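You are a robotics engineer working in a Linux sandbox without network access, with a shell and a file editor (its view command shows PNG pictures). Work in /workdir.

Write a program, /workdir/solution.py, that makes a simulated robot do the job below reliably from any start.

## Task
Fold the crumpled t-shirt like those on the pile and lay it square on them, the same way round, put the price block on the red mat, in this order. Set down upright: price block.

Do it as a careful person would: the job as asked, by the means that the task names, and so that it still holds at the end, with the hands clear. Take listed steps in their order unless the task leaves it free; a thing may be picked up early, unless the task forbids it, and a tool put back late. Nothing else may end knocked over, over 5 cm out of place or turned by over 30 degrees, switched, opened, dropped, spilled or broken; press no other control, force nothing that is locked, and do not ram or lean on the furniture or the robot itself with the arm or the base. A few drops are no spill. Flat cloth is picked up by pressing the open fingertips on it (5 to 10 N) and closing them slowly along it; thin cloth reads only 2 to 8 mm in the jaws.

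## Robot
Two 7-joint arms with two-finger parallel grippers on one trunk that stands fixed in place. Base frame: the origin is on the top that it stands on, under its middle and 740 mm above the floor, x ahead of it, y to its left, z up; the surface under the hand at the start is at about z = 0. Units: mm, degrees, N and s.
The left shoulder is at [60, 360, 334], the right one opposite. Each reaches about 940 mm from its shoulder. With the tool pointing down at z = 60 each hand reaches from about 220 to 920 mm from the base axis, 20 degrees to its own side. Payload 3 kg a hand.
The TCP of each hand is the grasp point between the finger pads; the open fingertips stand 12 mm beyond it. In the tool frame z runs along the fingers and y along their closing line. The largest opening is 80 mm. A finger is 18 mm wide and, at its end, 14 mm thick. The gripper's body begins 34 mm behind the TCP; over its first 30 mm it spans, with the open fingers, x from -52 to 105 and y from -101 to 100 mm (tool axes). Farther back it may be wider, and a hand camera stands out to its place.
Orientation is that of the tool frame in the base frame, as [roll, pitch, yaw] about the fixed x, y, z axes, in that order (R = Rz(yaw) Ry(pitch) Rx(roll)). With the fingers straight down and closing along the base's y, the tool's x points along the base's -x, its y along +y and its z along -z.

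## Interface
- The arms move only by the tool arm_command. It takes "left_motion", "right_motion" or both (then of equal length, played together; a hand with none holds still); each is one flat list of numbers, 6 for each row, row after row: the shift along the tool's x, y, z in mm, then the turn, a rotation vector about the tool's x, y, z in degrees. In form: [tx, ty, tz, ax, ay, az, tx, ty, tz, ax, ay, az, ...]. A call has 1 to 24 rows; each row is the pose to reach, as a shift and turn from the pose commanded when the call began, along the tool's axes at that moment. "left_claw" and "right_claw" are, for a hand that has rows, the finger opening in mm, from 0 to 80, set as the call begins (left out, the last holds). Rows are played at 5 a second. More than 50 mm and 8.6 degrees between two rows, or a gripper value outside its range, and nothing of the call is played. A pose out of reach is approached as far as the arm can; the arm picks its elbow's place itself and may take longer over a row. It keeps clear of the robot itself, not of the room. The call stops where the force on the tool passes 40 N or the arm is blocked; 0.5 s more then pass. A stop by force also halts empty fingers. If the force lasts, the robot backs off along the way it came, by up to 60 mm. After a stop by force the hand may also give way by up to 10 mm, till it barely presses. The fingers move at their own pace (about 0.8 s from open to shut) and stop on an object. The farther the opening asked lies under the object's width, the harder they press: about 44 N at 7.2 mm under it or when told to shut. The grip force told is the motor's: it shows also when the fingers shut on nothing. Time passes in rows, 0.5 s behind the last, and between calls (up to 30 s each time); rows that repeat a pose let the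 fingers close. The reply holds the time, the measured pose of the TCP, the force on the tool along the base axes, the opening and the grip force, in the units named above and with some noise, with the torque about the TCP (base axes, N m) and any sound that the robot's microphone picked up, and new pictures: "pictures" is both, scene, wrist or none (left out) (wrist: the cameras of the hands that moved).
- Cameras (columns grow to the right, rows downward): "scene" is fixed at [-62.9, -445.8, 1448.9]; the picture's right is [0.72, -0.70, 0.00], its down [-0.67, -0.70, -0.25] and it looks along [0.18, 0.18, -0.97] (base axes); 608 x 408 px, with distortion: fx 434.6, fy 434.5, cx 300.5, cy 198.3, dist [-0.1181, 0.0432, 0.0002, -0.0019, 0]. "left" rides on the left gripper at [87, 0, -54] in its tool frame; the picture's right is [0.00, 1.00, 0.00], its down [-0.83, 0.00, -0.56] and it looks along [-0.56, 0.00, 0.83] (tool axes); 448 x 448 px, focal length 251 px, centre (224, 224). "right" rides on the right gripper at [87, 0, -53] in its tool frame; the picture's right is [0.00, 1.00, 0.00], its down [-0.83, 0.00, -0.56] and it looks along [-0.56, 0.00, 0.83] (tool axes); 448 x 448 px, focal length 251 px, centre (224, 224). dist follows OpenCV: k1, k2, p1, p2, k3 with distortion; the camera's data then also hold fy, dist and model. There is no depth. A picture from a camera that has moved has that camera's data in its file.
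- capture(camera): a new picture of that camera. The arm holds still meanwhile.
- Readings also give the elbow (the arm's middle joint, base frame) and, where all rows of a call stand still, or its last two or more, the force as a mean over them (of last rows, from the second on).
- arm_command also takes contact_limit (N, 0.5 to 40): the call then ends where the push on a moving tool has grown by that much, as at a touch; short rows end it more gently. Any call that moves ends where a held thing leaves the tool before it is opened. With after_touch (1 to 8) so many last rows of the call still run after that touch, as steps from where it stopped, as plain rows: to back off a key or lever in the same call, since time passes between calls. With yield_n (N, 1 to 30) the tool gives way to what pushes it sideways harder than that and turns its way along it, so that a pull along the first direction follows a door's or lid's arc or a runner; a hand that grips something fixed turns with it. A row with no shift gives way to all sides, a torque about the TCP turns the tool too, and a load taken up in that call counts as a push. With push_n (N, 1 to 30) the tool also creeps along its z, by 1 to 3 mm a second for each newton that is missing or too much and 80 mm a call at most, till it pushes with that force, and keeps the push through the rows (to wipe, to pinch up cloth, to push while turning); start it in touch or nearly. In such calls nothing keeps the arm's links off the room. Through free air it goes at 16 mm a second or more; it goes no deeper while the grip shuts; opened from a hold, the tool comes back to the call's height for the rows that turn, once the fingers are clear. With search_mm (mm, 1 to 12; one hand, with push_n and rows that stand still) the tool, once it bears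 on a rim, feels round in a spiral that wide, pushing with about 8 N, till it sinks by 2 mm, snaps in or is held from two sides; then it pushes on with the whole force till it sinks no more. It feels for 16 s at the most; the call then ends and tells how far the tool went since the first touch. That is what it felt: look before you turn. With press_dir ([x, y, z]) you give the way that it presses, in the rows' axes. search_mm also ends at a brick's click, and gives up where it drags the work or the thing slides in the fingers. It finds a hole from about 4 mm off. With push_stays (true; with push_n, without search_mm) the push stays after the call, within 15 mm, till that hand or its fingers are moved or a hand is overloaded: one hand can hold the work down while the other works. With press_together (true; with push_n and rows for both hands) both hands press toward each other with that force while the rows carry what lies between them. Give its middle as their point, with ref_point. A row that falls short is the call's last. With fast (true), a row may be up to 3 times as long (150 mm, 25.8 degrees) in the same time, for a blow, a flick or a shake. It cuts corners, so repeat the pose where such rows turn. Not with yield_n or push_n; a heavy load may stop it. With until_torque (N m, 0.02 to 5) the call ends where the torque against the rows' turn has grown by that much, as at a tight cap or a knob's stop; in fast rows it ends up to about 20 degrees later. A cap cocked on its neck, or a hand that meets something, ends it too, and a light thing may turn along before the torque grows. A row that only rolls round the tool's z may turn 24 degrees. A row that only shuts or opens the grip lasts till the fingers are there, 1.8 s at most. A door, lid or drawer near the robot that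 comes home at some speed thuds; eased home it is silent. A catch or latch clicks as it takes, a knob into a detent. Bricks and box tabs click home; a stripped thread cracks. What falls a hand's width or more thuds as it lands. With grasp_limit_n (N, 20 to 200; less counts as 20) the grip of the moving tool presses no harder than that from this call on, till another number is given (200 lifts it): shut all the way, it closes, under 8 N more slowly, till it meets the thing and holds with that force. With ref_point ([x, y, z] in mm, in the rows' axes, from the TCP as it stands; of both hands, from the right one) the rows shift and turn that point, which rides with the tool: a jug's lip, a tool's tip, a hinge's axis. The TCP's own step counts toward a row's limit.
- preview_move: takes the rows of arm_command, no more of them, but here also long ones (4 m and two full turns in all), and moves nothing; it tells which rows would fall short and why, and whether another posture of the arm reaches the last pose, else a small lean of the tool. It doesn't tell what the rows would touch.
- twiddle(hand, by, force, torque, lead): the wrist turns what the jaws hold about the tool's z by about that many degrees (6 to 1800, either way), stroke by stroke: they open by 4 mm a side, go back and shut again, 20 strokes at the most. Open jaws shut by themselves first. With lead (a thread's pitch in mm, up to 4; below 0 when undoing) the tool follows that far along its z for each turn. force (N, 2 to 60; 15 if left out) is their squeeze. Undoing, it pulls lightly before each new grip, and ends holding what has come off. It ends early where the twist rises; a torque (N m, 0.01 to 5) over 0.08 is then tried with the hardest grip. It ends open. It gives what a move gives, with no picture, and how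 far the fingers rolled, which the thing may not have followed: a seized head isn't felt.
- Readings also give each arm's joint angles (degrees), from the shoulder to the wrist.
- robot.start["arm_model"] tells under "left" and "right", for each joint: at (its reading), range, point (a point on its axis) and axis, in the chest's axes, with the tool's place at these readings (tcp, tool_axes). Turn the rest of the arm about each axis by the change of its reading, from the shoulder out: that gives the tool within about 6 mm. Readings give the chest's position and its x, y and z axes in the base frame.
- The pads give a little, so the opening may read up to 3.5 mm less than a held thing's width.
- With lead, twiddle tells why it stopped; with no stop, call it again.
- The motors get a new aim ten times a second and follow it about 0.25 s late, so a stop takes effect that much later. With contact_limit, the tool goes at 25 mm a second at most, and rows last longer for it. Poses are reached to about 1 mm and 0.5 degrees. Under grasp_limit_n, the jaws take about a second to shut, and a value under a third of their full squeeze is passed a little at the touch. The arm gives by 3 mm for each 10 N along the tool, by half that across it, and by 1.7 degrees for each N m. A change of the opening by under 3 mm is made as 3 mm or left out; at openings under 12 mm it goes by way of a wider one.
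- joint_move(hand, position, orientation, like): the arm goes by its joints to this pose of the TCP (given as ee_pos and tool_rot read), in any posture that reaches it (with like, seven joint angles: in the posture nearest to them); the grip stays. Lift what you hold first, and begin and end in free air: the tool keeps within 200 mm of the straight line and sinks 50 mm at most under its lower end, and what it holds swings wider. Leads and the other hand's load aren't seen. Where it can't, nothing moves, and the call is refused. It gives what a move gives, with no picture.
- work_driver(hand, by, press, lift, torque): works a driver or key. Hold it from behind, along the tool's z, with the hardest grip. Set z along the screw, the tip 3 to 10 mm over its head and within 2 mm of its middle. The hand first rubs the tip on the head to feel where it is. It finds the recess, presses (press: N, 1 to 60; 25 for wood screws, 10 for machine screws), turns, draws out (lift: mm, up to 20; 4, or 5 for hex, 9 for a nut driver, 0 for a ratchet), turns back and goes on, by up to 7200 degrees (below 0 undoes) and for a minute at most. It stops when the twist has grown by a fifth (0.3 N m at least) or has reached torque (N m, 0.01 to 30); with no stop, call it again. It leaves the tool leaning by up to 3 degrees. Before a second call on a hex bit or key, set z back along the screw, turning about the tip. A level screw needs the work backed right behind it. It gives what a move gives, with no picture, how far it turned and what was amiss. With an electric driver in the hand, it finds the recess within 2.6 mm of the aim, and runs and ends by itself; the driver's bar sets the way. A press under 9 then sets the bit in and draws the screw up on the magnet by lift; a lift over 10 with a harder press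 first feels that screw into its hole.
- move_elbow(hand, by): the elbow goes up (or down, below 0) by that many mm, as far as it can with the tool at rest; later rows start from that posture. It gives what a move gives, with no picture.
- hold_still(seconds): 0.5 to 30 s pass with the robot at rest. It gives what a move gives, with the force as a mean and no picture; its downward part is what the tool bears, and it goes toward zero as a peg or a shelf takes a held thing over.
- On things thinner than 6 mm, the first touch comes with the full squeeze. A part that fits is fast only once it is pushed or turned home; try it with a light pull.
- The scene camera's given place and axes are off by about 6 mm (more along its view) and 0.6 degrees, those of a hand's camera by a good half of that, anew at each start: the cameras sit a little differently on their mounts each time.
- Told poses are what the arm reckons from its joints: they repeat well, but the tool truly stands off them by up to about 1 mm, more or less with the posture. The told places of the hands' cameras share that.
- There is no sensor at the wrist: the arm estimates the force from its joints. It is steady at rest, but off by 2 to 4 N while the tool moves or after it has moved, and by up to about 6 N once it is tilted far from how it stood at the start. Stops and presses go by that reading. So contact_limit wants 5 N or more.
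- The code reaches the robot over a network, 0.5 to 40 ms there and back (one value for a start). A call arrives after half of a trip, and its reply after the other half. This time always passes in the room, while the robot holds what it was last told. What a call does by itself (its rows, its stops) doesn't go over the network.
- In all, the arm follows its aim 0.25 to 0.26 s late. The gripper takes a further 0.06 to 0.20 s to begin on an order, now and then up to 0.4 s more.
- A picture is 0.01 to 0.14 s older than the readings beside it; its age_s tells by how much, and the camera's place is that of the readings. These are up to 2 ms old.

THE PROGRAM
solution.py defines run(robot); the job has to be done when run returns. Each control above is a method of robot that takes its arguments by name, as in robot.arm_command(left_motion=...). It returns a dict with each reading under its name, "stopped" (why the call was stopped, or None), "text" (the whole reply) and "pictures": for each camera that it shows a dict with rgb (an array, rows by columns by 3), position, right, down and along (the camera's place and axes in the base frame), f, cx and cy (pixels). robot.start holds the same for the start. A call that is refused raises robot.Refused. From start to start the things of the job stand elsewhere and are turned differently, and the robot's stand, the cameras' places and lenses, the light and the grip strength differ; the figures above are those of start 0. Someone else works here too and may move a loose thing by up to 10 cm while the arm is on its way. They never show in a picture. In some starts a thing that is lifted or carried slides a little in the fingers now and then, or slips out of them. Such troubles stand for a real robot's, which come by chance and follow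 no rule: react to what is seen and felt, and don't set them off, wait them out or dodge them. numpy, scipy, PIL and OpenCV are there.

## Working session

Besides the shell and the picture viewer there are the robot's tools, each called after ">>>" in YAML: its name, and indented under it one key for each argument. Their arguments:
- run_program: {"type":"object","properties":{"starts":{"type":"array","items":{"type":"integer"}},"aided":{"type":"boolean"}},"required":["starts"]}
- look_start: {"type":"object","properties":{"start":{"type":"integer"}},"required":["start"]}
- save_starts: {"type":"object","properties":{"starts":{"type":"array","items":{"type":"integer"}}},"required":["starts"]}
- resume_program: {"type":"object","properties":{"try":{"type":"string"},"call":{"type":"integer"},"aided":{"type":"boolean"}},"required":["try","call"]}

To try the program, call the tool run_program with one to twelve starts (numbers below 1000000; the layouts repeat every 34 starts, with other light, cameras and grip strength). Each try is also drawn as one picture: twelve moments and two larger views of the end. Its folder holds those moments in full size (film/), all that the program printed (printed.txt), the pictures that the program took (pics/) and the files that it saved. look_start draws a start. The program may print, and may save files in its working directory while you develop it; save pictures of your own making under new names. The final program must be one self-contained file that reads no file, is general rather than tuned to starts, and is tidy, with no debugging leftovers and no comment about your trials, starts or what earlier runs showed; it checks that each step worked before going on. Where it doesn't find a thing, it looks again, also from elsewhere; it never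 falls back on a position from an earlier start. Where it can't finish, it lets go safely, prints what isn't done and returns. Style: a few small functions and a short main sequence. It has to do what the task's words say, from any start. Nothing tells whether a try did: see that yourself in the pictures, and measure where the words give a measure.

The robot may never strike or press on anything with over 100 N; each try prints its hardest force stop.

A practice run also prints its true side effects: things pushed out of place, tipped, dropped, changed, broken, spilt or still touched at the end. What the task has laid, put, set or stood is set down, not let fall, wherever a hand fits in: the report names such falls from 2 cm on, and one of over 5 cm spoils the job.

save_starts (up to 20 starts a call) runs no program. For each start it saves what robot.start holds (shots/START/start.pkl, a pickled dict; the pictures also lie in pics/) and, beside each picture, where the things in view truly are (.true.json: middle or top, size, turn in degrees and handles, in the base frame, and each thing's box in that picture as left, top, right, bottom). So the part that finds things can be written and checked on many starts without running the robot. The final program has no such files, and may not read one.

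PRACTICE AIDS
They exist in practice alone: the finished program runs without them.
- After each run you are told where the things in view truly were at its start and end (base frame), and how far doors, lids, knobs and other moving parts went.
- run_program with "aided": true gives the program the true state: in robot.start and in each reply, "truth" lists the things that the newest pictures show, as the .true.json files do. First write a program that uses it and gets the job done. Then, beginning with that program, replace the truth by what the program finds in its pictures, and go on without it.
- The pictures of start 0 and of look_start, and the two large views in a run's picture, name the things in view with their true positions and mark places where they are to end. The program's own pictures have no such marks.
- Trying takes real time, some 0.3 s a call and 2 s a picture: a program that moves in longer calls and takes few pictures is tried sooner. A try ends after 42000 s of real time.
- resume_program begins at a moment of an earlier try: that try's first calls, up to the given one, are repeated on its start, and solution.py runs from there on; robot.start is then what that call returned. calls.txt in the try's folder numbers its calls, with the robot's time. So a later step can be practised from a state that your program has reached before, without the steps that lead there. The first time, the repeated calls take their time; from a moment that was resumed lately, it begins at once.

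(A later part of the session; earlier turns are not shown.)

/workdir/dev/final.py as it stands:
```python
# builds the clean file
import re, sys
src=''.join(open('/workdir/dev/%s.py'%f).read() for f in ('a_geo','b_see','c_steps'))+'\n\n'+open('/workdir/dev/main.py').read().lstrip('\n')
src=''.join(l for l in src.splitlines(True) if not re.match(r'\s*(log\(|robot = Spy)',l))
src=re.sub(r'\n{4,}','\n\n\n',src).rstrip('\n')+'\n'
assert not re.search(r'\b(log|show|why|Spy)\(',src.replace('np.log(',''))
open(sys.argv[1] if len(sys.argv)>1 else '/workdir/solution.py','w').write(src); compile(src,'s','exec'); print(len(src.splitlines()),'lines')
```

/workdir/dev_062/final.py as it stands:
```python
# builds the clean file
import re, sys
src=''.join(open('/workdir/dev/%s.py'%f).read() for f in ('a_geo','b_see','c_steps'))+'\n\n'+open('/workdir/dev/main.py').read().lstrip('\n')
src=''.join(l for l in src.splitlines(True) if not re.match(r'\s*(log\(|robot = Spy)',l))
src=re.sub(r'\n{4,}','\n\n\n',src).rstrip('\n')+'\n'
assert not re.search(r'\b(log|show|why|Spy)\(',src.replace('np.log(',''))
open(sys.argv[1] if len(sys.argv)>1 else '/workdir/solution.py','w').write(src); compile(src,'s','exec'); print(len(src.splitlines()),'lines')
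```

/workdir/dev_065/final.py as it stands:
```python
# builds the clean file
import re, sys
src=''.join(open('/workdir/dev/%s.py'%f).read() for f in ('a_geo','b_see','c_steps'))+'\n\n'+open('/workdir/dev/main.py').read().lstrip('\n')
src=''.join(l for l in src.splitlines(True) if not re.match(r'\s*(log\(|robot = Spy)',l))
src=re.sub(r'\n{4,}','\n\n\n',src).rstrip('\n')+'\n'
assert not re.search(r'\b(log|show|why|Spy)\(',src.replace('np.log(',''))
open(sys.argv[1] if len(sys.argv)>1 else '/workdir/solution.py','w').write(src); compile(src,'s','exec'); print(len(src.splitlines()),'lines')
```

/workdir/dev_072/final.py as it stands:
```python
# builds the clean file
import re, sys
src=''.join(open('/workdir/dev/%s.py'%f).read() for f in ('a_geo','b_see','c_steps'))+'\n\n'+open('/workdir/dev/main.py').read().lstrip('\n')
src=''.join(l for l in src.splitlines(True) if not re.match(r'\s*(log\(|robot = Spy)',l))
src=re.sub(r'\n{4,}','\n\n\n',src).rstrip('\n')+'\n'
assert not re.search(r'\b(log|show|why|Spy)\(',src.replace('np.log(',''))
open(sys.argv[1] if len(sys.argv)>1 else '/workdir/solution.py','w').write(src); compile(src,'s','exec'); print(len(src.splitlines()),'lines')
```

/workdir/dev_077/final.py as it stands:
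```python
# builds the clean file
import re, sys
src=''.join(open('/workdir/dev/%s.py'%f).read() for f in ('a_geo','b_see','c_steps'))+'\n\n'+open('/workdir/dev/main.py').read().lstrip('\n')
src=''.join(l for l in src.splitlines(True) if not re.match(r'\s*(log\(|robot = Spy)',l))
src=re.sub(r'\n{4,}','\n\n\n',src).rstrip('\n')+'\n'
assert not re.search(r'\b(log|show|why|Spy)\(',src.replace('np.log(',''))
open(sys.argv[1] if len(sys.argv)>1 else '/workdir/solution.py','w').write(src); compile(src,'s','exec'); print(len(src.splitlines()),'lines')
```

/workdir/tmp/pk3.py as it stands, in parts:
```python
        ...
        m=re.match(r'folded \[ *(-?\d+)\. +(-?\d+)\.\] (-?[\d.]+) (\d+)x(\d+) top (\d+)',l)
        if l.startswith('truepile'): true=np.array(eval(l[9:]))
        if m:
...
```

>>> run_program:
  starts: [478,512,483,485,486,488,497,499,501,503,507,508]
  aided: true

```text
start 478: the program ran to its end; ended at 426 s after 226 calls; force stops 0; side effects: none; picture: runs/081_start478/film.png
truly, at the start (base frame, mm): yellow t-shirt middle [143.0, 95.0, 28.0], its own corners (two of the hem, then the upper outer ends) [[208.0, 103.0, 2.0], [148.0, 172.0, 2.0], [109.0, 186.0, 1.0], [215.0, 36.0, 1.0]], the middle of its top edge [43.0, 75.0, 2.0], 21% lying open; price block middle [381.0, 768.0, 17.0], turned 27.0 degrees; red mat top [375.0, 575.0, 3.0], turned 90.0 degrees
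truly, at the end (base frame, mm): yellow t-shirt middle [69.0, 567.0, 54.0], its own corners (two of the hem, then the upper outer ends) [[-23.0, 561.0, 51.0], [-8.0, 616.0, 50.0], [45.0, 556.0, 46.0], [69.0, 527.0, 53.0]], the middle of its top edge [-38.0, 590.0, 46.0], 29% lying open; price block middle [375.0, 574.0, 20.0], turned 90.0 degrees; red mat top [375.0, 575.0, 3.0], turned 90.0 degrees
Done.

start 512: the program ran to its end; ended at 414 s after 226 calls; force stops 0; side effects: none; picture: runs/081_start512/film.png
truly, at the start (base frame, mm): yellow t-shirt middle [143.0, 95.0, 28.0], its own corners (two of the hem, then the upper outer ends) [[208.0, 103.0, 2.0], [148.0, 172.0, 2.0], [109.0, 186.0, 1.0], [215.0, 36.0, 1.0]], the middle of its top edge [43.0, 75.0, 2.0], 21% lying open; price block middle [382.0, 768.0, 17.0], turned 27.0 degrees; red mat top [375.0, 575.0, 3.0], turned 90.0 degrees; folded yellow t-shirt middle [61.0, 572.0, 31.0], turned 77.0 degrees; folded yellow t-shirt middle [51.0, 573.0, 10.0], turned 74.0 degrees
truly, at the end (base frame, mm): yellow t-shirt middle [64.0, 568.0, 53.0], its own corners (two of the hem, then the upper outer ends) [[-18.0, 543.0, 51.0], [-14.0, 620.0, 50.0], [50.0, 564.0, 46.0], [39.0, 559.0, 61.0]], the middle of its top edge [-44.0, 576.0, 48.0], 29% lying open; price block middle [375.0, 575.0, 20.0], turned 90.0 degrees; red mat top [375.0, 575.0, 3.0], turned 90.0 degrees
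Done.

start 483: the program ran to its end; ended at 403 s after 223 calls; force stops 0; side effects: none; picture: runs/081_start483/film.png
truly, at the start (base frame, mm): yellow t-shirt middle [161.0, 88.0, 28.0], its own corners (two of the hem, then the upper outer ends) [[226.0, 78.0, 2.0], [187.0, 161.0, 2.0], [154.0, 184.0, 1.0], [215.0, 12.0, 1.0]], the middle of its top edge [60.0, 97.0, 2.0], 20% lying open; price block middle [374.0, 684.0, 17.0], turned -89.0 degrees; red mat top [375.0, 575.0, 3.0], turned 90.0 degrees; folded yellow t-shirt middle [145.0, 568.0, 31.0], turned 72.0 degrees; folded yellow t-shirt middle [136.0, 566.0, 10.0], turned 70.0 degrees
truly, at the end (base frame, mm): yellow t-shirt middle [151.0, 566.0, 54.0], its own corners (two of the hem, then the upper outer ends) [[44.0, 565.0, 51.0], [58.0, 616.0, 51.0], [196.0, 570.0, 49.0], [143.0, 495.0, 54.0]], the middle of its top edge [46.0, 597.0, 49.0], 28% lying open; price block middle [376.0, 574.0, 20.0], turned -90.0 degrees; red mat top [375.0, 575.0, 3.0], turned 90.0 degrees
Done.

start 485: the program ran to its end; ended at 411 s after 218 calls; force stops 0; side effects: none; picture: runs/081_start485/film.png
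truly, at the start (base frame, mm): yellow t-shirt middle [288.0, -385.0, 28.0], its own corners (two of the hem, then the upper outer ends) [[343.0, -421.0, 2.0], [342.0, -329.0, 2.0], [321.0, -294.0, 1.0], [306.0, -477.0, 1.0]], the middle of its top edge [199.0, -336.0, 2.0], 21% lying open; price block middle [453.0, 296.0, 17.0], turned 5.0 degrees; red mat top [425.0, 125.0, 3.0], turned 90.0 degrees
truly, at the end (base frame, mm): yellow t-shirt middle [247.0, 111.0, 55.0], its own corners (two of the hem, then the upper outer ends) [[140.0, 110.0, 50.0], [170.0, 167.0, 54.0], [257.0, 102.0, 48.0], [232.0, 83.0, 48.0]], the middle of its top edge [153.0, 155.0, 51.0], 27% lying open; price block middle [423.0, 126.0, 20.0], turned 90.0 degrees; red mat top [425.0, 125.0, 3.0], turned 90.0 degrees
Done.

start 486: the program ran to its end; ended at 352 s after 190 calls; force stops 0; side effects: none; picture: runs/081_start486/film.png
truly, at the start (base frame, mm): yellow t-shirt middle [282.0, -309.0, 28.0], its own corners (two of the hem, then the upper outer ends) [[341.0, -338.0, 2.0], [328.0, -247.0, 2.0], [303.0, -215.0, 1.0], [310.0, -398.0, 1.0]], the middle of its top edge [188.0, -271.0, 2.0], 21% lying open; price block middle [416.0, 347.0, 17.0], turned -55.0 degrees; red mat top [425.0, 225.0, 3.0], turned 90.0 degrees; folded yellow t-shirt middle [250.0, 130.0, 31.0], turned 79.0 degrees; folded yellow t-shirt middle [240.0, 132.0, 10.0], turned 76.0 degrees
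truly, at the end (base frame, mm): yellow t-shirt middle [250.0, 130.0, 55.0], its own corners (two of the hem, then the upper outer ends) [[157.0, 114.0, 52.0], [184.0, 175.0, 51.0], [233.0, 107.0, 50.0], [225.0, 77.0, 51.0]], the middle of its top edge [146.0, 174.0, 43.0], 27% lying open; price block middle [423.0, 237.0, 20.0], turned 75.0 degrees; red mat top [425.0, 225.0, 3.0], turned 90.0 degrees
Done.

start 488: the program ran to its end; ended at 380 s after 193 calls; force stops 0; side effects: none; picture: runs/081_start488/film.png
truly, at the start (base frame, mm): yellow t-shirt middle [315.0, -203.0, 28.0], its own corners (two of the hem, then the upper outer ends) [[366.0, -245.0, 2.0], [375.0, -153.0, 2.0], [358.0, -116.0, 1.0], [322.0, -296.0, 1.0]], the middle of its top edge [232.0, -144.0, 2.0], 20% lying open; price block middle [436.0, 358.0, 17.0], turned -60.0 degrees; red mat top [425.0, 225.0, 3.0], turned 90.0 degrees; folded yellow t-shirt middle [273.0, 151.0, 31.0], turned 83.0 degrees; folded yellow t-shirt middle [263.0, 155.0, 10.0], turned 80.0 degrees
truly, at the end (base frame, mm): yellow t-shirt middle [267.0, 144.0, 55.0], its own corners (two of the hem, then the upper outer ends) [[174.0, 88.0, 49.0], [198.0, 170.0, 50.0], [230.0, 116.0, 46.0], [257.0, 79.0, 52.0]], the middle of its top edge [159.0, 164.0, 43.0], 27% lying open; price block middle [426.0, 238.0, 20.0], turned -90.0 degrees; red mat top [425.0, 225.0, 3.0], turned 90.0 degrees
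Done.

start 497: the program ran to its end; ended at 381 s after 212 calls; force stops 0; side effects: none; picture: runs/081_start497/film.png
truly, at the start (base frame, mm): yellow t-shirt middle [286.0, -9.0, 28.0], its own corners (two of the hem, then the upper outer ends) [[351.0, -22.0, 2.0], [314.0, 63.0, 2.0], [282.0, 87.0, 1.0], [337.0, -87.0, 1.0]], the middle of its top edge [185.0, 2.0, 2.0], 20% lying open; price block middle [392.0, 667.0, 17.0], turned -30.0 degrees; red mat top [425.0, 525.0, 3.0], turned 90.0 degrees; folded yellow t-shirt middle [185.0, 596.0, 31.0], turned 96.0 degrees; folded yellow t-shirt middle [173.0, 588.0, 10.0], turned 93.0 degrees
truly, at the end (base frame, mm): yellow t-shirt middle [190.0, 591.0, 52.0], its own corners (two of the hem, then the upper outer ends) [[97.0, 547.0, 51.0], [92.0, 637.0, 49.0], [195.0, 579.0, 47.0], [184.0, 512.0, 55.0]], the middle of its top edge [82.0, 586.0, 46.0], 28% lying open; price block middle [424.0, 528.0, 20.0], turned 90.0 degrees; red mat top [425.0, 525.0, 3.0], turned 90.0 degrees
Done.

start 499: the program ran to its end; ended at 418 s after 222 calls; force stops 0; side effects: none; picture: runs/081_start499/film.png
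truly, at the start (base frame, mm): yellow t-shirt middle [302.0, -274.0, 28.0], its own corners (two of the hem, then the upper outer ends) [[367.0, -275.0, 2.0], [317.0, -199.0, 2.0], [280.0, -180.0, 1.0], [366.0, -342.0, 1.0]], the middle of its top edge [200.0, -281.0, 2.0], 21% lying open; price block middle [456.0, 343.0, 17.0], turned 89.0 degrees; red mat top [425.0, 225.0, 3.0], turned 90.0 degrees; folded yellow t-shirt middle [219.0, 135.0, 31.0], turned 70.0 degrees; folded yellow t-shirt middle [209.0, 132.0, 10.0], turned 67.0 degrees
truly, at the end (base frame, mm): yellow t-shirt middle [240.0, 150.0, 55.0], its own corners (two of the hem, then the upper outer ends) [[138.0, 143.0, 51.0], [170.0, 209.0, 54.0], [231.0, 137.0, 47.0], [212.0, 70.0, 50.0]], the middle of its top edge [136.0, 179.0, 43.0], 27% lying open; price block middle [426.0, 225.0, 20.0], turned 91.0 degrees; red mat top [425.0, 225.0, 3.0], turned 90.0 degrees
Done.

start 501: the program ran to its end; ended at 385 s after 212 calls; force stops 0; side effects: none; picture: runs/081_start501/film.png
truly, at the start (base frame, mm): yellow t-shirt middle [299.0, -268.0, 28.0], its own corners (two of the hem, then the upper outer ends) [[362.0, -285.0, 2.0], [333.0, -198.0, 2.0], [302.0, -171.0, 1.0], [344.0, -350.0, 1.0]], the middle of its top edge [199.0, -248.0, 2.0], 20% lying open; price block middle [368.0, 365.0, 17.0], turned -135.0 degrees; red mat top [425.0, 225.0, 3.0], turned 90.0 degrees
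truly, at the end (base frame, mm): yellow t-shirt middle [215.0, 139.0, 55.0], its own corners (two of the hem, then the upper outer ends) [[139.0, 93.0, 51.0], [134.0, 171.0, 52.0], [200.0, 119.0, 47.0], [222.0, 67.0, 54.0]], the middle of its top edge [102.0, 126.0, 43.0], 28% lying open; price block middle [424.0, 226.0, 20.0], turned -105.0 degrees; red mat top [425.0, 225.0, 3.0], turned 90.0 degrees
Done.

start 503: the program ran to its end; ended at 453 s after 255 calls; force stops 0; side effects: none; picture: runs/081_start503/film.png
truly, at the start (base frame, mm): yellow t-shirt middle [168.0, 60.0, 28.0], its own corners (two of the hem, then the upper outer ends) [[224.0, 27.0, 2.0], [218.0, 119.0, 2.0], [195.0, 152.0, 1.0], [190.0, -31.0, 1.0]], the middle of its top edge [76.0, 104.0, 2.0], 21% lying open; price block middle [345.0, 818.0, 17.0], turned -127.0 degrees; red mat top [325.0, 575.0, 3.0], turned 90.0 degrees; folded yellow t-shirt middle [127.0, 640.0, 31.0], turned 101.0 degrees; folded yellow t-shirt middle [116.0, 628.0, 10.0], turned 99.0 degrees
truly, at the end (base frame, mm): yellow t-shirt middle [141.0, 640.0, 54.0], its own corners (two of the hem, then the upper outer ends) [[48.0, 602.0, 51.0], [42.0, 673.0, 51.0], [191.0, 757.0, 53.0], [183.0, 574.0, 53.0]], the middle of its top edge [30.0, 623.0, 46.0], 31% lying open; price block middle [322.0, 572.0, 20.0], turned -90.0 degrees; red mat top [325.0, 575.0, 3.0], turned 90.0 degrees
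Not done: the shirt lies on the pile, but not quite square.

start 507: the program ran to its end; ended at 436 s after 234 calls; force stops 0; side effects: none; picture: runs/081_start507/film.png
truly, at the start (base frame, mm): yellow t-shirt middle [182.0, 112.0, 28.0], its own corners (two of the hem, then the upper outer ends) [[242.0, 85.0, 2.0], [225.0, 176.0, 2.0], [199.0, 207.0, 1.0], [215.0, 24.0, 1.0]], the middle of its top edge [86.0, 145.0, 2.0], 20% lying open; price block middle [352.0, 732.0, 17.0], turned -16.0 degrees; red mat top [375.0, 575.0, 3.0], turned 90.0 degrees
truly, at the end (base frame, mm): yellow t-shirt middle [76.0, 593.0, 51.0], its own corners (two of the hem, then the upper outer ends) [[-6.0, 548.0, 51.0], [-7.0, 622.0, 50.0], [70.0, 665.0, 42.0], [72.0, 579.0, 55.0]], the middle of its top edge [-29.0, 552.0, 43.0], 30% lying open; price block middle [376.0, 575.0, 20.0], turned -90.0 degrees; red mat top [375.0, 575.0, 3.0], turned 90.0 degrees
Done.

start 508: the program ran to its end; ended at 359 s after 196 calls; force stops 0; side effects: none; picture: runs/081_start508/film.png
truly, at the start (base frame, mm): yellow t-shirt middle [263.0, 155.0, 28.0], its own corners (two of the hem, then the upper outer ends) [[328.0, 156.0, 2.0], [276.0, 231.0, 2.0], [239.0, 248.0, 1.0], [328.0, 89.0, 1.0]], the middle of its top edge [161.0, 146.0, 2.0], 20% lying open; price block middle [401.0, 729.0, 17.0], turned 59.0 degrees; red mat top [375.0, 575.0, 3.0], turned 90.0 degrees; folded yellow t-shirt middle [186.0, 603.0, 31.0], turned 112.0 degrees; folded yellow t-shirt middle [179.0, 595.0, 10.0], turned 110.0 degrees
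truly, at the end (base frame, mm): yellow t-shirt middle [194.0, 608.0, 55.0], its own corners (two of the hem, then the upper outer ends) [[140.0, 532.0, 49.0], [106.0, 618.0, 52.0], [215.0, 594.0, 49.0], [199.0, 503.0, 51.0]], the middle of its top edge [89.0, 576.0, 43.0], 28% lying open; price block middle [375.0, 575.0, 20.0], turned 90.0 degrees; red mat top [375.0, 575.0, 3.0], turned 90.0 degrees
Done.
```

```bash
cd /workdir; for d in runs/081_*; do echo -n "${d#runs/081_start}: "; grep -E '^(truepile|pushed|draw|landing|square|FAILED|NOT|REBITE)' $d/log.txt | sed 's/truepile/T/;s/\.0//g' | tr '\n' ';'; echo; done; python3 tmp/end.py 081
```

```text
478: T (60, 572, 167);draw -152 [-77. -55.] 54;landing [ 0 -6];draw 132 [-58.  71.] 61;pushed 4507 [-4.];landing [ 0 -6];square [-103. -102.] [99. 99.];
483: T (145, 568, 162);draw -152 [-77. -54.] 55;T (143, 569, 167);landing [0 0];draw 153 [-79.  44.] 54;square [-102.  -98.] [104.  94.];
485: T (229, 92, 158);NOT DONE fold_side;landing [-4 -6];draw -87 [  0. -43.] 72;T (232, 106, 161);pushed 1489 [16.];landing [0 0];square [-104. -105.] [101.  96.];
486: T (250, 130, 169);landing [0 0];draw -98 [ -7. -46.] 67;pushed 1984 [6.];landing [0 0];square [-96. -93.] [108.  96.];
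488: T (273, 151, 173);REBITE ['right'];landing [0 0];draw -102 [-11. -51.] 63;T (276, 166, 175);pushed 1511 [2.];landing [0 0];square [ -99. -104.] [101.  91.];T (261, 157, -180);
497: T (185, 596, -174);draw -152 [-80. -56.] 54;landing [0 0];draw 133 [-53.  63.] 66;T (200, 580, -174);pushed 3174 [14.];landing [0 0];T (203, 577, -174);square [-110. -105.] [104.  88.];
499: T (219, 135, 160);landing [0 0];draw -88 [ -0. -43.] 72;T (221, 150, 163);pushed 854 [25.];landing [0 0];square [-110.  -95.] [ 94. 103.];FAILED move_block an arm did not get there: stopped in row 8 (left hand): the held thing left the tool; the commanded pose is now the measured one;
501: T (210, 140, -168);landing [0 0];draw -102 [-12. -52.] 63;T (210, 146, -167);pushed 1158 [-3.];landing [0 0];square [ -96. -100.] [108.  94.];FAILED move_block an arm did not get there: stopped in row 8 (left hand): the held thing left the tool; the commanded pose is now the measured one;
503: T (127, 640, -169);draw -152 [-65. -48.] 64;landing [0 0];draw 127 [-62.  86.] 58;pushed 4340 [-2.];landing [0 0];square [-103. -122.] [ 99. 105.];FAILED move_block the block is not in the jaws;
507: T (68, 590, -167);draw -152 [-75. -54.] 58;landing [0 0];draw 111 [-22.  55.] 68;REBITE ['left'];REBITE ['left'];T (72, 581, -169);pushed 3384 [10.];landing [0 0];T (82, 564, -170);square [-101. -102.] [99. 96.];
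508: T (186, 603, -158);landing [0 0];draw -88 [ -0. -45.] 72;T (182, 613, -157);pushed 1273 [14.];landing [0 0];square [-105.  -83.] [ 99. 101.];
512: T (61, 572, 167);draw -152 [-82. -57.] 54;T (61, 569, 175);landing [ 0 -4];draw 127 [-48.  68.] 58;pushed 4417 [-4.];landing [ 0 -4];square [-105. -101.] [107.  99.];
081_start478 whole 220x209 edges [  9  -8 -11   8] Done.
081_start483 whole 218x201 edges [10 -7 -6  1] Done.
081_start485 whole 220x211 edges [  6 -30  -8 -11] Done.
081_start486 whole 221x196 edges [16 -8 -2 -1] Done.
081_start488 whole 214x204 edges [ 12 -15 -10  -5] Done.
081_start497 whole 238x203 edges [ 2  1 -5 10] Done.
081_start499 whole 221x208 edges [  1 -30 -15 -14] Done.
081_start501 whole 222x200 edges [16 -8 -3  4] Done.
081_start503 whole 216x237 edges [  8 -31 -10  14] Not done: the shirt lies on the pile, but not quite square.
081_start507 whole 226x212 edges [ 11  -1 -12  14] Done.
081_start508 whole 218x197 edges [ 6 -4 -9 -2] Done.
081_start512 whole 226x205 edges [ 6 -9 -3  8] Done.
```

View /workdir/tmp/v.jpg

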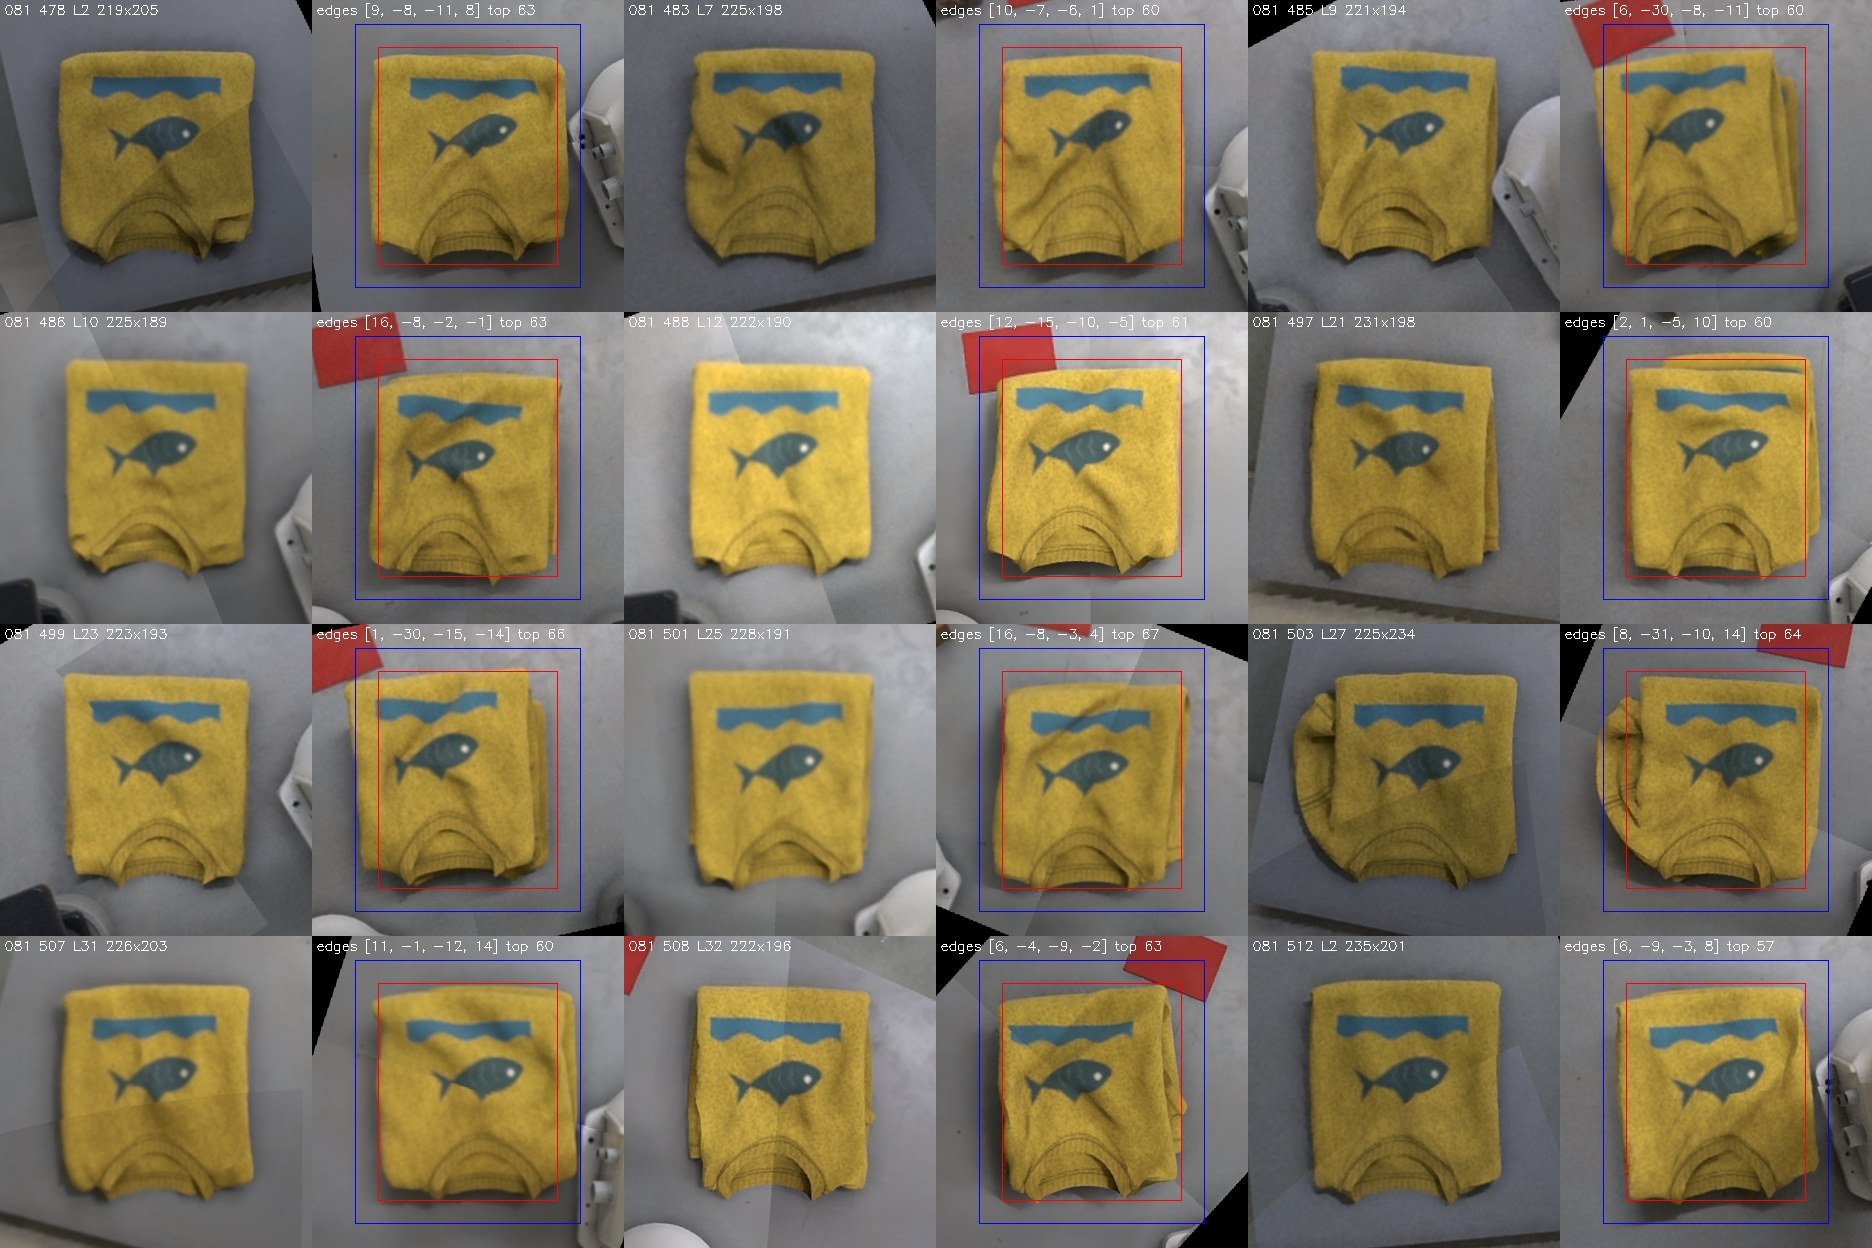

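```bash
cd /workdir; cp -r dev dev_081; python3 dev/final.py; python3 tmp/chk.py; python3 -m py_compile solution.py; cp solution.py tmp/final_082.py; wc -l solution.py; grep -nE "log\(|Spy|open\(|truth|STEP|MOUNTS|show\(|why\(" solution.py; tail -22 solution.py; for d in runs/081_*; do grep -o 'real=[0-9]*' $d/log.txt | tail -1; done | tr '\n' ' '; ls runs | grep -E 'start(35[2-9]|36[01])$'
```

```text
1261 lines
long open_out 28
long tow 30
unused def run
1262 lines; over 130: 24 over 140: []
1261 solution.py
430:    light = np.log(5 + cv2.GaussianBlur(picture['rgb'].astype(np.float32).mean(axis=2), None, 0.8))
487:        greys = [np.log(1 + picture['rgb'][:, :, :2].mean(axis=2, dtype=np.float32)) for picture in self.pictures[:2]]
507:    steps = norm(np.median(np.diff(np.log(cv2.GaussianBlur(plan.rgb, None, 1) + 0.02), axis=0), axis=1), axis=1)
            arms.let_go()


def run(robot):
    arms = Arms(robot)
    to_do = ['fold the shirt', 'lay it square on the pile', 'put the price block on the red mat']
    try:
        arms.draw_in()
        site = Site(arms)
        fold_shirt(arms, site, spread_shirt(arms, site))
        del to_do[0]
        retried(arms, stack, site)
        square = lies_square(arms, site)
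        to_do = to_do[square:]
        retried(arms, move_block, site, tries=8)
        print('Done.' if square else 'Not done: the shirt lies on the pile, but not quite square.')
    except (Failed, robot.Refused) as failure:
        print('Stopped, because %s. Not done: %s.' % (failure, '; '.join(to_do)))
        with suppress(Failed, robot.Refused):
            arms.let_go()
    with suppress(Failed, robot.Refused):
        arms.travel({})
real=2328 real=2266 real=2204 real=1782 real=2016 real=2210 real=1969 real=1841 real=2314 real=2313 real=1833 real=2313 
```

>>> run_program:
  starts: [352,353,354,355,356,357,358,359,360,361]
  aided: false

```text
start 352: the program ran to its end; ended at 374 s after 207 calls; force stops 0; side effects: none; picture: runs/082_start352/film.png
truly, at the start (base frame, mm): yellow t-shirt middle [315.0, -203.0, 28.0], its own corners (two of the hem, then the upper outer ends) [[366.0, -245.0, 2.0], [375.0, -154.0, 2.0], [358.0, -116.0, 1.0], [322.0, -296.0, 1.0]], the middle of its top edge [232.0, -144.0, 2.0], 20% lying open; price block middle [436.0, 357.0, 17.0], turned -61.0 degrees; red mat top [425.0, 225.0, 3.0], turned 90.0 degrees; folded yellow t-shirt middle [273.0, 151.0, 31.0], turned 83.0 degrees; folded yellow t-shirt middle [263.0, 155.0, 10.0], turned 80.0 degrees
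truly, at the end (base frame, mm): yellow t-shirt middle [275.0, 151.0, 55.0], its own corners (two of the hem, then the upper outer ends) [[188.0, 141.0, 51.0], [207.0, 197.0, 52.0], [250.0, 133.0, 50.0], [250.0, 56.0, 50.0]], the middle of its top edge [170.0, 183.0, 43.0], 28% lying open; price block middle [423.0, 238.0, 20.0], turned -121.0 degrees; red mat top [425.0, 225.0, 3.0], turned 90.0 degrees
Done.

start 353: the program ran to its end; ended at 324 s after 182 calls; force stops 0; side effects: none; picture: runs/082_start353/film.png
truly, at the start (base frame, mm): yellow t-shirt middle [249.0, -111.0, 28.0], its own corners (two of the hem, then the upper outer ends) [[190.0, -83.0, 2.0], [204.0, -174.0, 2.0], [229.0, -206.0, 1.0], [219.0, -23.0, 1.0]], the middle of its top edge [344.0, -148.0, 2.0], 20% lying open; price block middle [45.0, -767.0, 17.0], turned 48.0 degrees; red mat top [25.0, -575.0, 3.0], turned -90.0 degrees; folded yellow t-shirt middle [333.0, -551.0, 31.0], turned -60.0 degrees; folded yellow t-shirt middle [339.0, -546.0, 10.0], turned -63.0 degrees
truly, at the end (base frame, mm): yellow t-shirt middle [326.0, -550.0, 54.0], its own corners (two of the hem, then the upper outer ends) [[388.0, -475.0, 51.0], [421.0, -544.0, 51.0], [311.0, -530.0, 46.0], [305.0, -500.0, 50.0]], the middle of its top edge [427.0, -503.0, 43.0], 29% lying open; price block middle [24.0, -574.0, 20.0], turned 90.0 degrees; red mat top [25.0, -575.0, 3.0], turned -90.0 degrees
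Done.

start 354: the program ran to its end; ended at 321 s after 183 calls; force stops 0; side effects: none; picture: runs/082_start354/film.png
truly, at the start (base frame, mm): yellow t-shirt middle [204.0, -81.0, 28.0], its own corners (two of the hem, then the upper outer ends) [[138.0, -74.0, 2.0], [182.0, -155.0, 2.0], [217.0, -176.0, 1.0], [146.0, -7.0, 1.0]], the middle of its top edge [305.0, -83.0, 2.0], 20% lying open; price block middle [116.0, -693.0, 17.0], turned 145.0 degrees; red mat top [25.0, -575.0, 3.0], turned -90.0 degrees
truly, at the end (base frame, mm): yellow t-shirt middle [341.0, -561.0, 55.0], its own corners (two of the hem, then the upper outer ends) [[429.0, -570.0, 51.0], [412.0, -614.0, 53.0], [342.0, -565.0, 52.0], [376.0, -480.0, 45.0]], the middle of its top edge [444.0, -604.0, 43.0], 27% lying open; price block middle [24.0, -575.0, 20.0], turned 90.0 degrees; red mat top [25.0, -575.0, 3.0], turned -90.0 degrees
Done.

start 355: the program ran to its end; ended at 325 s after 182 calls; force stops 0; side effects: none; picture: runs/082_start355/film.png
truly, at the start (base frame, mm): yellow t-shirt middle [206.0, -46.0, 28.0], its own corners (two of the hem, then the upper outer ends) [[142.0, -32.0, 2.0], [177.0, -117.0, 2.0], [209.0, -142.0, 1.0], [156.0, 33.0, 1.0]], the middle of its top edge [307.0, -58.0, 2.0], 20% lying open; price block middle [-17.0, -713.0, 17.0], turned -150.0 degrees; red mat top [25.0, -575.0, 3.0], turned -90.0 degrees; folded yellow t-shirt middle [274.0, -512.0, 31.0], turned -77.0 degrees; folded yellow t-shirt middle [284.0, -500.0, 10.0], turned -79.0 degrees
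truly, at the end (base frame, mm): yellow t-shirt middle [270.0, -514.0, 54.0], its own corners (two of the hem, then the upper outer ends) [[350.0, -468.0, 51.0], [354.0, -527.0, 53.0], [275.0, -550.0, 50.0], [285.0, -422.0, 52.0]], the middle of its top edge [385.0, -508.0, 43.0], 29% lying open; price block middle [24.0, -574.0, 20.0], turned -90.0 degrees; red mat top [25.0, -575.0, 3.0], turned -90.0 degrees
Done.

start 356: the program ran to its end; ended at 325 s after 182 calls; force stops 0; side effects: none; picture: runs/082_start356/film.png
truly, at the start (base frame, mm): yellow t-shirt middle [181.0, -131.0, 28.0], its own corners (two of the hem, then the upper outer ends) [[116.0, -124.0, 2.0], [158.0, -205.0, 2.0], [192.0, -227.0, 1.0], [124.0, -57.0, 1.0]], the middle of its top edge [282.0, -136.0, 2.0], 20% lying open; price block middle [74.0, -712.0, 17.0], turned -175.0 degrees; red mat top [25.0, -575.0, 3.0], turned -90.0 degrees; folded yellow t-shirt middle [235.0, -560.0, 31.0], turned -92.0 degrees
truly, at the end (base frame, mm): yellow t-shirt middle [228.0, -563.0, 54.0], its own corners (two of the hem, then the upper outer ends) [[322.0, -531.0, 52.0], [306.0, -595.0, 54.0], [222.0, -576.0, 47.0], [235.0, -578.0, 59.0]], the middle of its top edge [339.0, -588.0, 43.0], 29% lying open; price block middle [25.0, -576.0, 20.0], turned -135.0 degrees; red mat top [25.0, -575.0, 3.0], turned -90.0 degrees
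Done.

start 357: the program ran to its end; ended at 405 s after 222 calls; force stops 0; side effects: none; picture: runs/082_start357/film.png
truly, at the start (base frame, mm): yellow t-shirt middle [267.0, 122.0, 28.0], its own corners (two of the hem, then the upper outer ends) [[332.0, 115.0, 2.0], [288.0, 196.0, 2.0], [253.0, 217.0, 1.0], [324.0, 48.0, 1.0]], the middle of its top edge [165.0, 124.0, 2.0], 20% lying open; price block middle [326.0, 787.0, 17.0], turned 147.0 degrees; red mat top [375.0, 575.0, 3.0], turned 90.0 degrees; folded yellow t-shirt middle [177.0, 593.0, 31.0], turned 58.0 degrees; folded yellow t-shirt middle [168.0, 590.0, 10.0], turned 55.0 degrees
truly, at the end (base frame, mm): yellow t-shirt middle [179.0, 591.0, 53.0], its own corners (two of the hem, then the upper outer ends) [[84.0, 623.0, 50.0], [118.0, 670.0, 51.0], [187.0, 588.0, 47.0], [135.0, 507.0, 53.0]], the middle of its top edge [96.0, 660.0, 48.0], 28% lying open; price block middle [374.0, 576.0, 20.0], turned 90.0 degrees; red mat top [375.0, 575.0, 3.0], turned 90.0 degrees
Done.

start 358: the program ran to its end; ended at 317 s after 183 calls; force stops 0; side effects: none; picture: runs/082_start358/film.png
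truly, at the start (base frame, mm): yellow t-shirt middle [228.0, -106.0, 28.0], its own corners (two of the hem, then the upper outer ends) [[177.0, -65.0, 2.0], [169.0, -156.0, 2.0], [185.0, -193.0, 1.0], [220.0, -13.0, 1.0]], the middle of its top edge [311.0, -165.0, 2.0], 21% lying open; price block middle [-10.0, -831.0, 17.0], turned -147.0 degrees; red mat top [25.0, -575.0, 3.0], turned -90.0 degrees; folded yellow t-shirt middle [199.0, -587.0, 31.0], turned -122.0 degrees; folded yellow t-shirt middle [207.0, -584.0, 10.0], turned -124.0 degrees
truly, at the end (base frame, mm): yellow t-shirt middle [205.0, -593.0, 54.0], its own corners (two of the hem, then the upper outer ends) [[303.0, -620.0, 52.0], [256.0, -666.0, 50.0], [215.0, -588.0, 47.0], [256.0, -536.0, 50.0]], the middle of its top edge [288.0, -670.0, 43.0], 28% lying open; price block middle [26.0, -589.0, 20.0], turned -120.0 degrees; red mat top [25.0, -575.0, 3.0], turned -90.0 degrees
Done.

start 359: the program ran to its end; ended at 322 s after 183 calls; force stops 0; side effects: none; picture: runs/082_start359/film.png
truly, at the start (base frame, mm): yellow t-shirt middle [235.0, -67.0, 28.0], its own corners (two of the hem, then the upper outer ends) [[173.0, -47.0, 2.0], [198.0, -135.0, 2.0], [227.0, -164.0, 1.0], [195.0, 17.0, 1.0]], the middle of its top edge [334.0, -92.0, 2.0], 21% lying open; price block middle [144.0, -635.0, 17.0], turned 40.0 degrees; red mat top [25.0, -575.0, 3.0], turned -90.0 degrees
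truly, at the end (base frame, mm): yellow t-shirt middle [341.0, -568.0, 56.0], its own corners (two of the hem, then the upper outer ends) [[432.0, -580.0, 51.0], [393.0, -638.0, 53.0], [338.0, -566.0, 47.0], [362.0, -509.0, 50.0]], the middle of its top edge [442.0, -609.0, 43.0], 27% lying open; price block middle [24.0, -575.0, 20.0], turned 89.0 degrees; red mat top [25.0, -575.0, 3.0], turned -90.0 degrees
Done.

start 360: the program ran to its end; ended at 391 s after 197 calls; force stops 0; side effects: none; picture: runs/082_start360/film.png
truly, at the start (base frame, mm): yellow t-shirt middle [121.0, 106.0, 28.0], its own corners (two of the hem, then the upper outer ends) [[180.0, 79.0, 2.0], [167.0, 169.0, 2.0], [140.0, 201.0, 1.0], [152.0, 18.0, 1.0]], the middle of its top edge [26.0, 142.0, 2.0], 20% lying open; price block middle [273.0, 655.0, 17.0], turned 165.0 degrees; red mat top [275.0, 525.0, 3.0], turned 90.0 degrees; folded yellow t-shirt middle [43.0, 563.0, 31.0], turned 82.0 degrees; folded yellow t-shirt middle [33.0, 566.0, 10.0], turned 79.0 degrees
truly, at the end (base frame, mm): yellow t-shirt middle [236.0, -167.0, 6.0], its own corners (two of the hem, then the upper outer ends) [[23.0, -205.0, 19.0], [32.0, -123.0, 35.0], [334.0, -120.0, 32.0], [278.0, -213.0, 16.0]], the middle of its top edge [399.0, -154.0, -54.0], 51% lying open; price block middle [273.0, 655.0, 17.0], turned 165.0 degrees; red mat top [275.0, 525.0, 3.0], turned 90.0 degrees
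Stopped, because the step "fold half" does not come out right. Not done: fold the shirt; lay it square on the pile; put the price block on the red mat.

start 361: the program ran to its end; ended at 404 s after 238 calls; force stops 0; side effects: none; picture: runs/082_start361/film.png
truly, at the start (base frame, mm): yellow t-shirt middle [286.0, -9.0, 28.0], its own corners (two of the hem, then the upper outer ends) [[351.0, -22.0, 2.0], [314.0, 63.0, 2.0], [282.0, 87.0, 1.0], [337.0, -87.0, 1.0]], the middle of its top edge [185.0, 2.0, 2.0], 20% lying open; price block middle [392.0, 667.0, 17.0], turned -30.0 degrees; red mat top [425.0, 525.0, 3.0], turned 90.0 degrees; folded yellow t-shirt middle [185.0, 596.0, 31.0], turned 96.0 degrees; folded yellow t-shirt middle [173.0, 588.0, 10.0], turned 93.0 degrees
truly, at the end (base frame, mm): yellow t-shirt middle [193.0, 605.0, 53.0], its own corners (two of the hem, then the upper outer ends) [[101.0, 579.0, 51.0], [97.0, 666.0, 51.0], [188.0, 632.0, 47.0], [202.0, 558.0, 51.0]], the middle of its top edge [92.0, 598.0, 49.0], 29% lying open; price block middle [426.0, 510.0, 20.0], turned -90.0 degrees; red mat top [425.0, 525.0, 3.0], turned 90.0 degrees
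Done.
```

```bash
cd /workdir; python3 tmp/end.py 082; cmp solution.py tmp/final_082.py && echo same; head -3 runs/082_start361/calls.txt
```

```text
082_start352 whole 222x208 edges [ 14 -12  -6   2] Done.
082_start353 whole 223x196 edges [ 7 -2 -8  1] Done.
082_start354 whole 218x206 edges [ 12 -23  -8 -13] Done.
082_start355 whole 226x202 edges [  3 -12  -7   5] Done.
082_start356 whole 222x200 edges [ 11  -8 -11   1] Done.
082_start357 whole 222x198 edges [14 -5 -6 -1] Done.
082_start358 whole 230x205 edges [  7 -19   2  -7] Done.
082_start359 whole 221x196 edges [ 19 -12  -6 -10] Done.
runs/082_start360 -- IndexError('list index out of range')
082_start361 whole 214x206 edges [ 10 -13 -10   0] Done.
same
1 1.9 s joint_move
2 4.9 s joint_move
3 9.6 s joint_move
```

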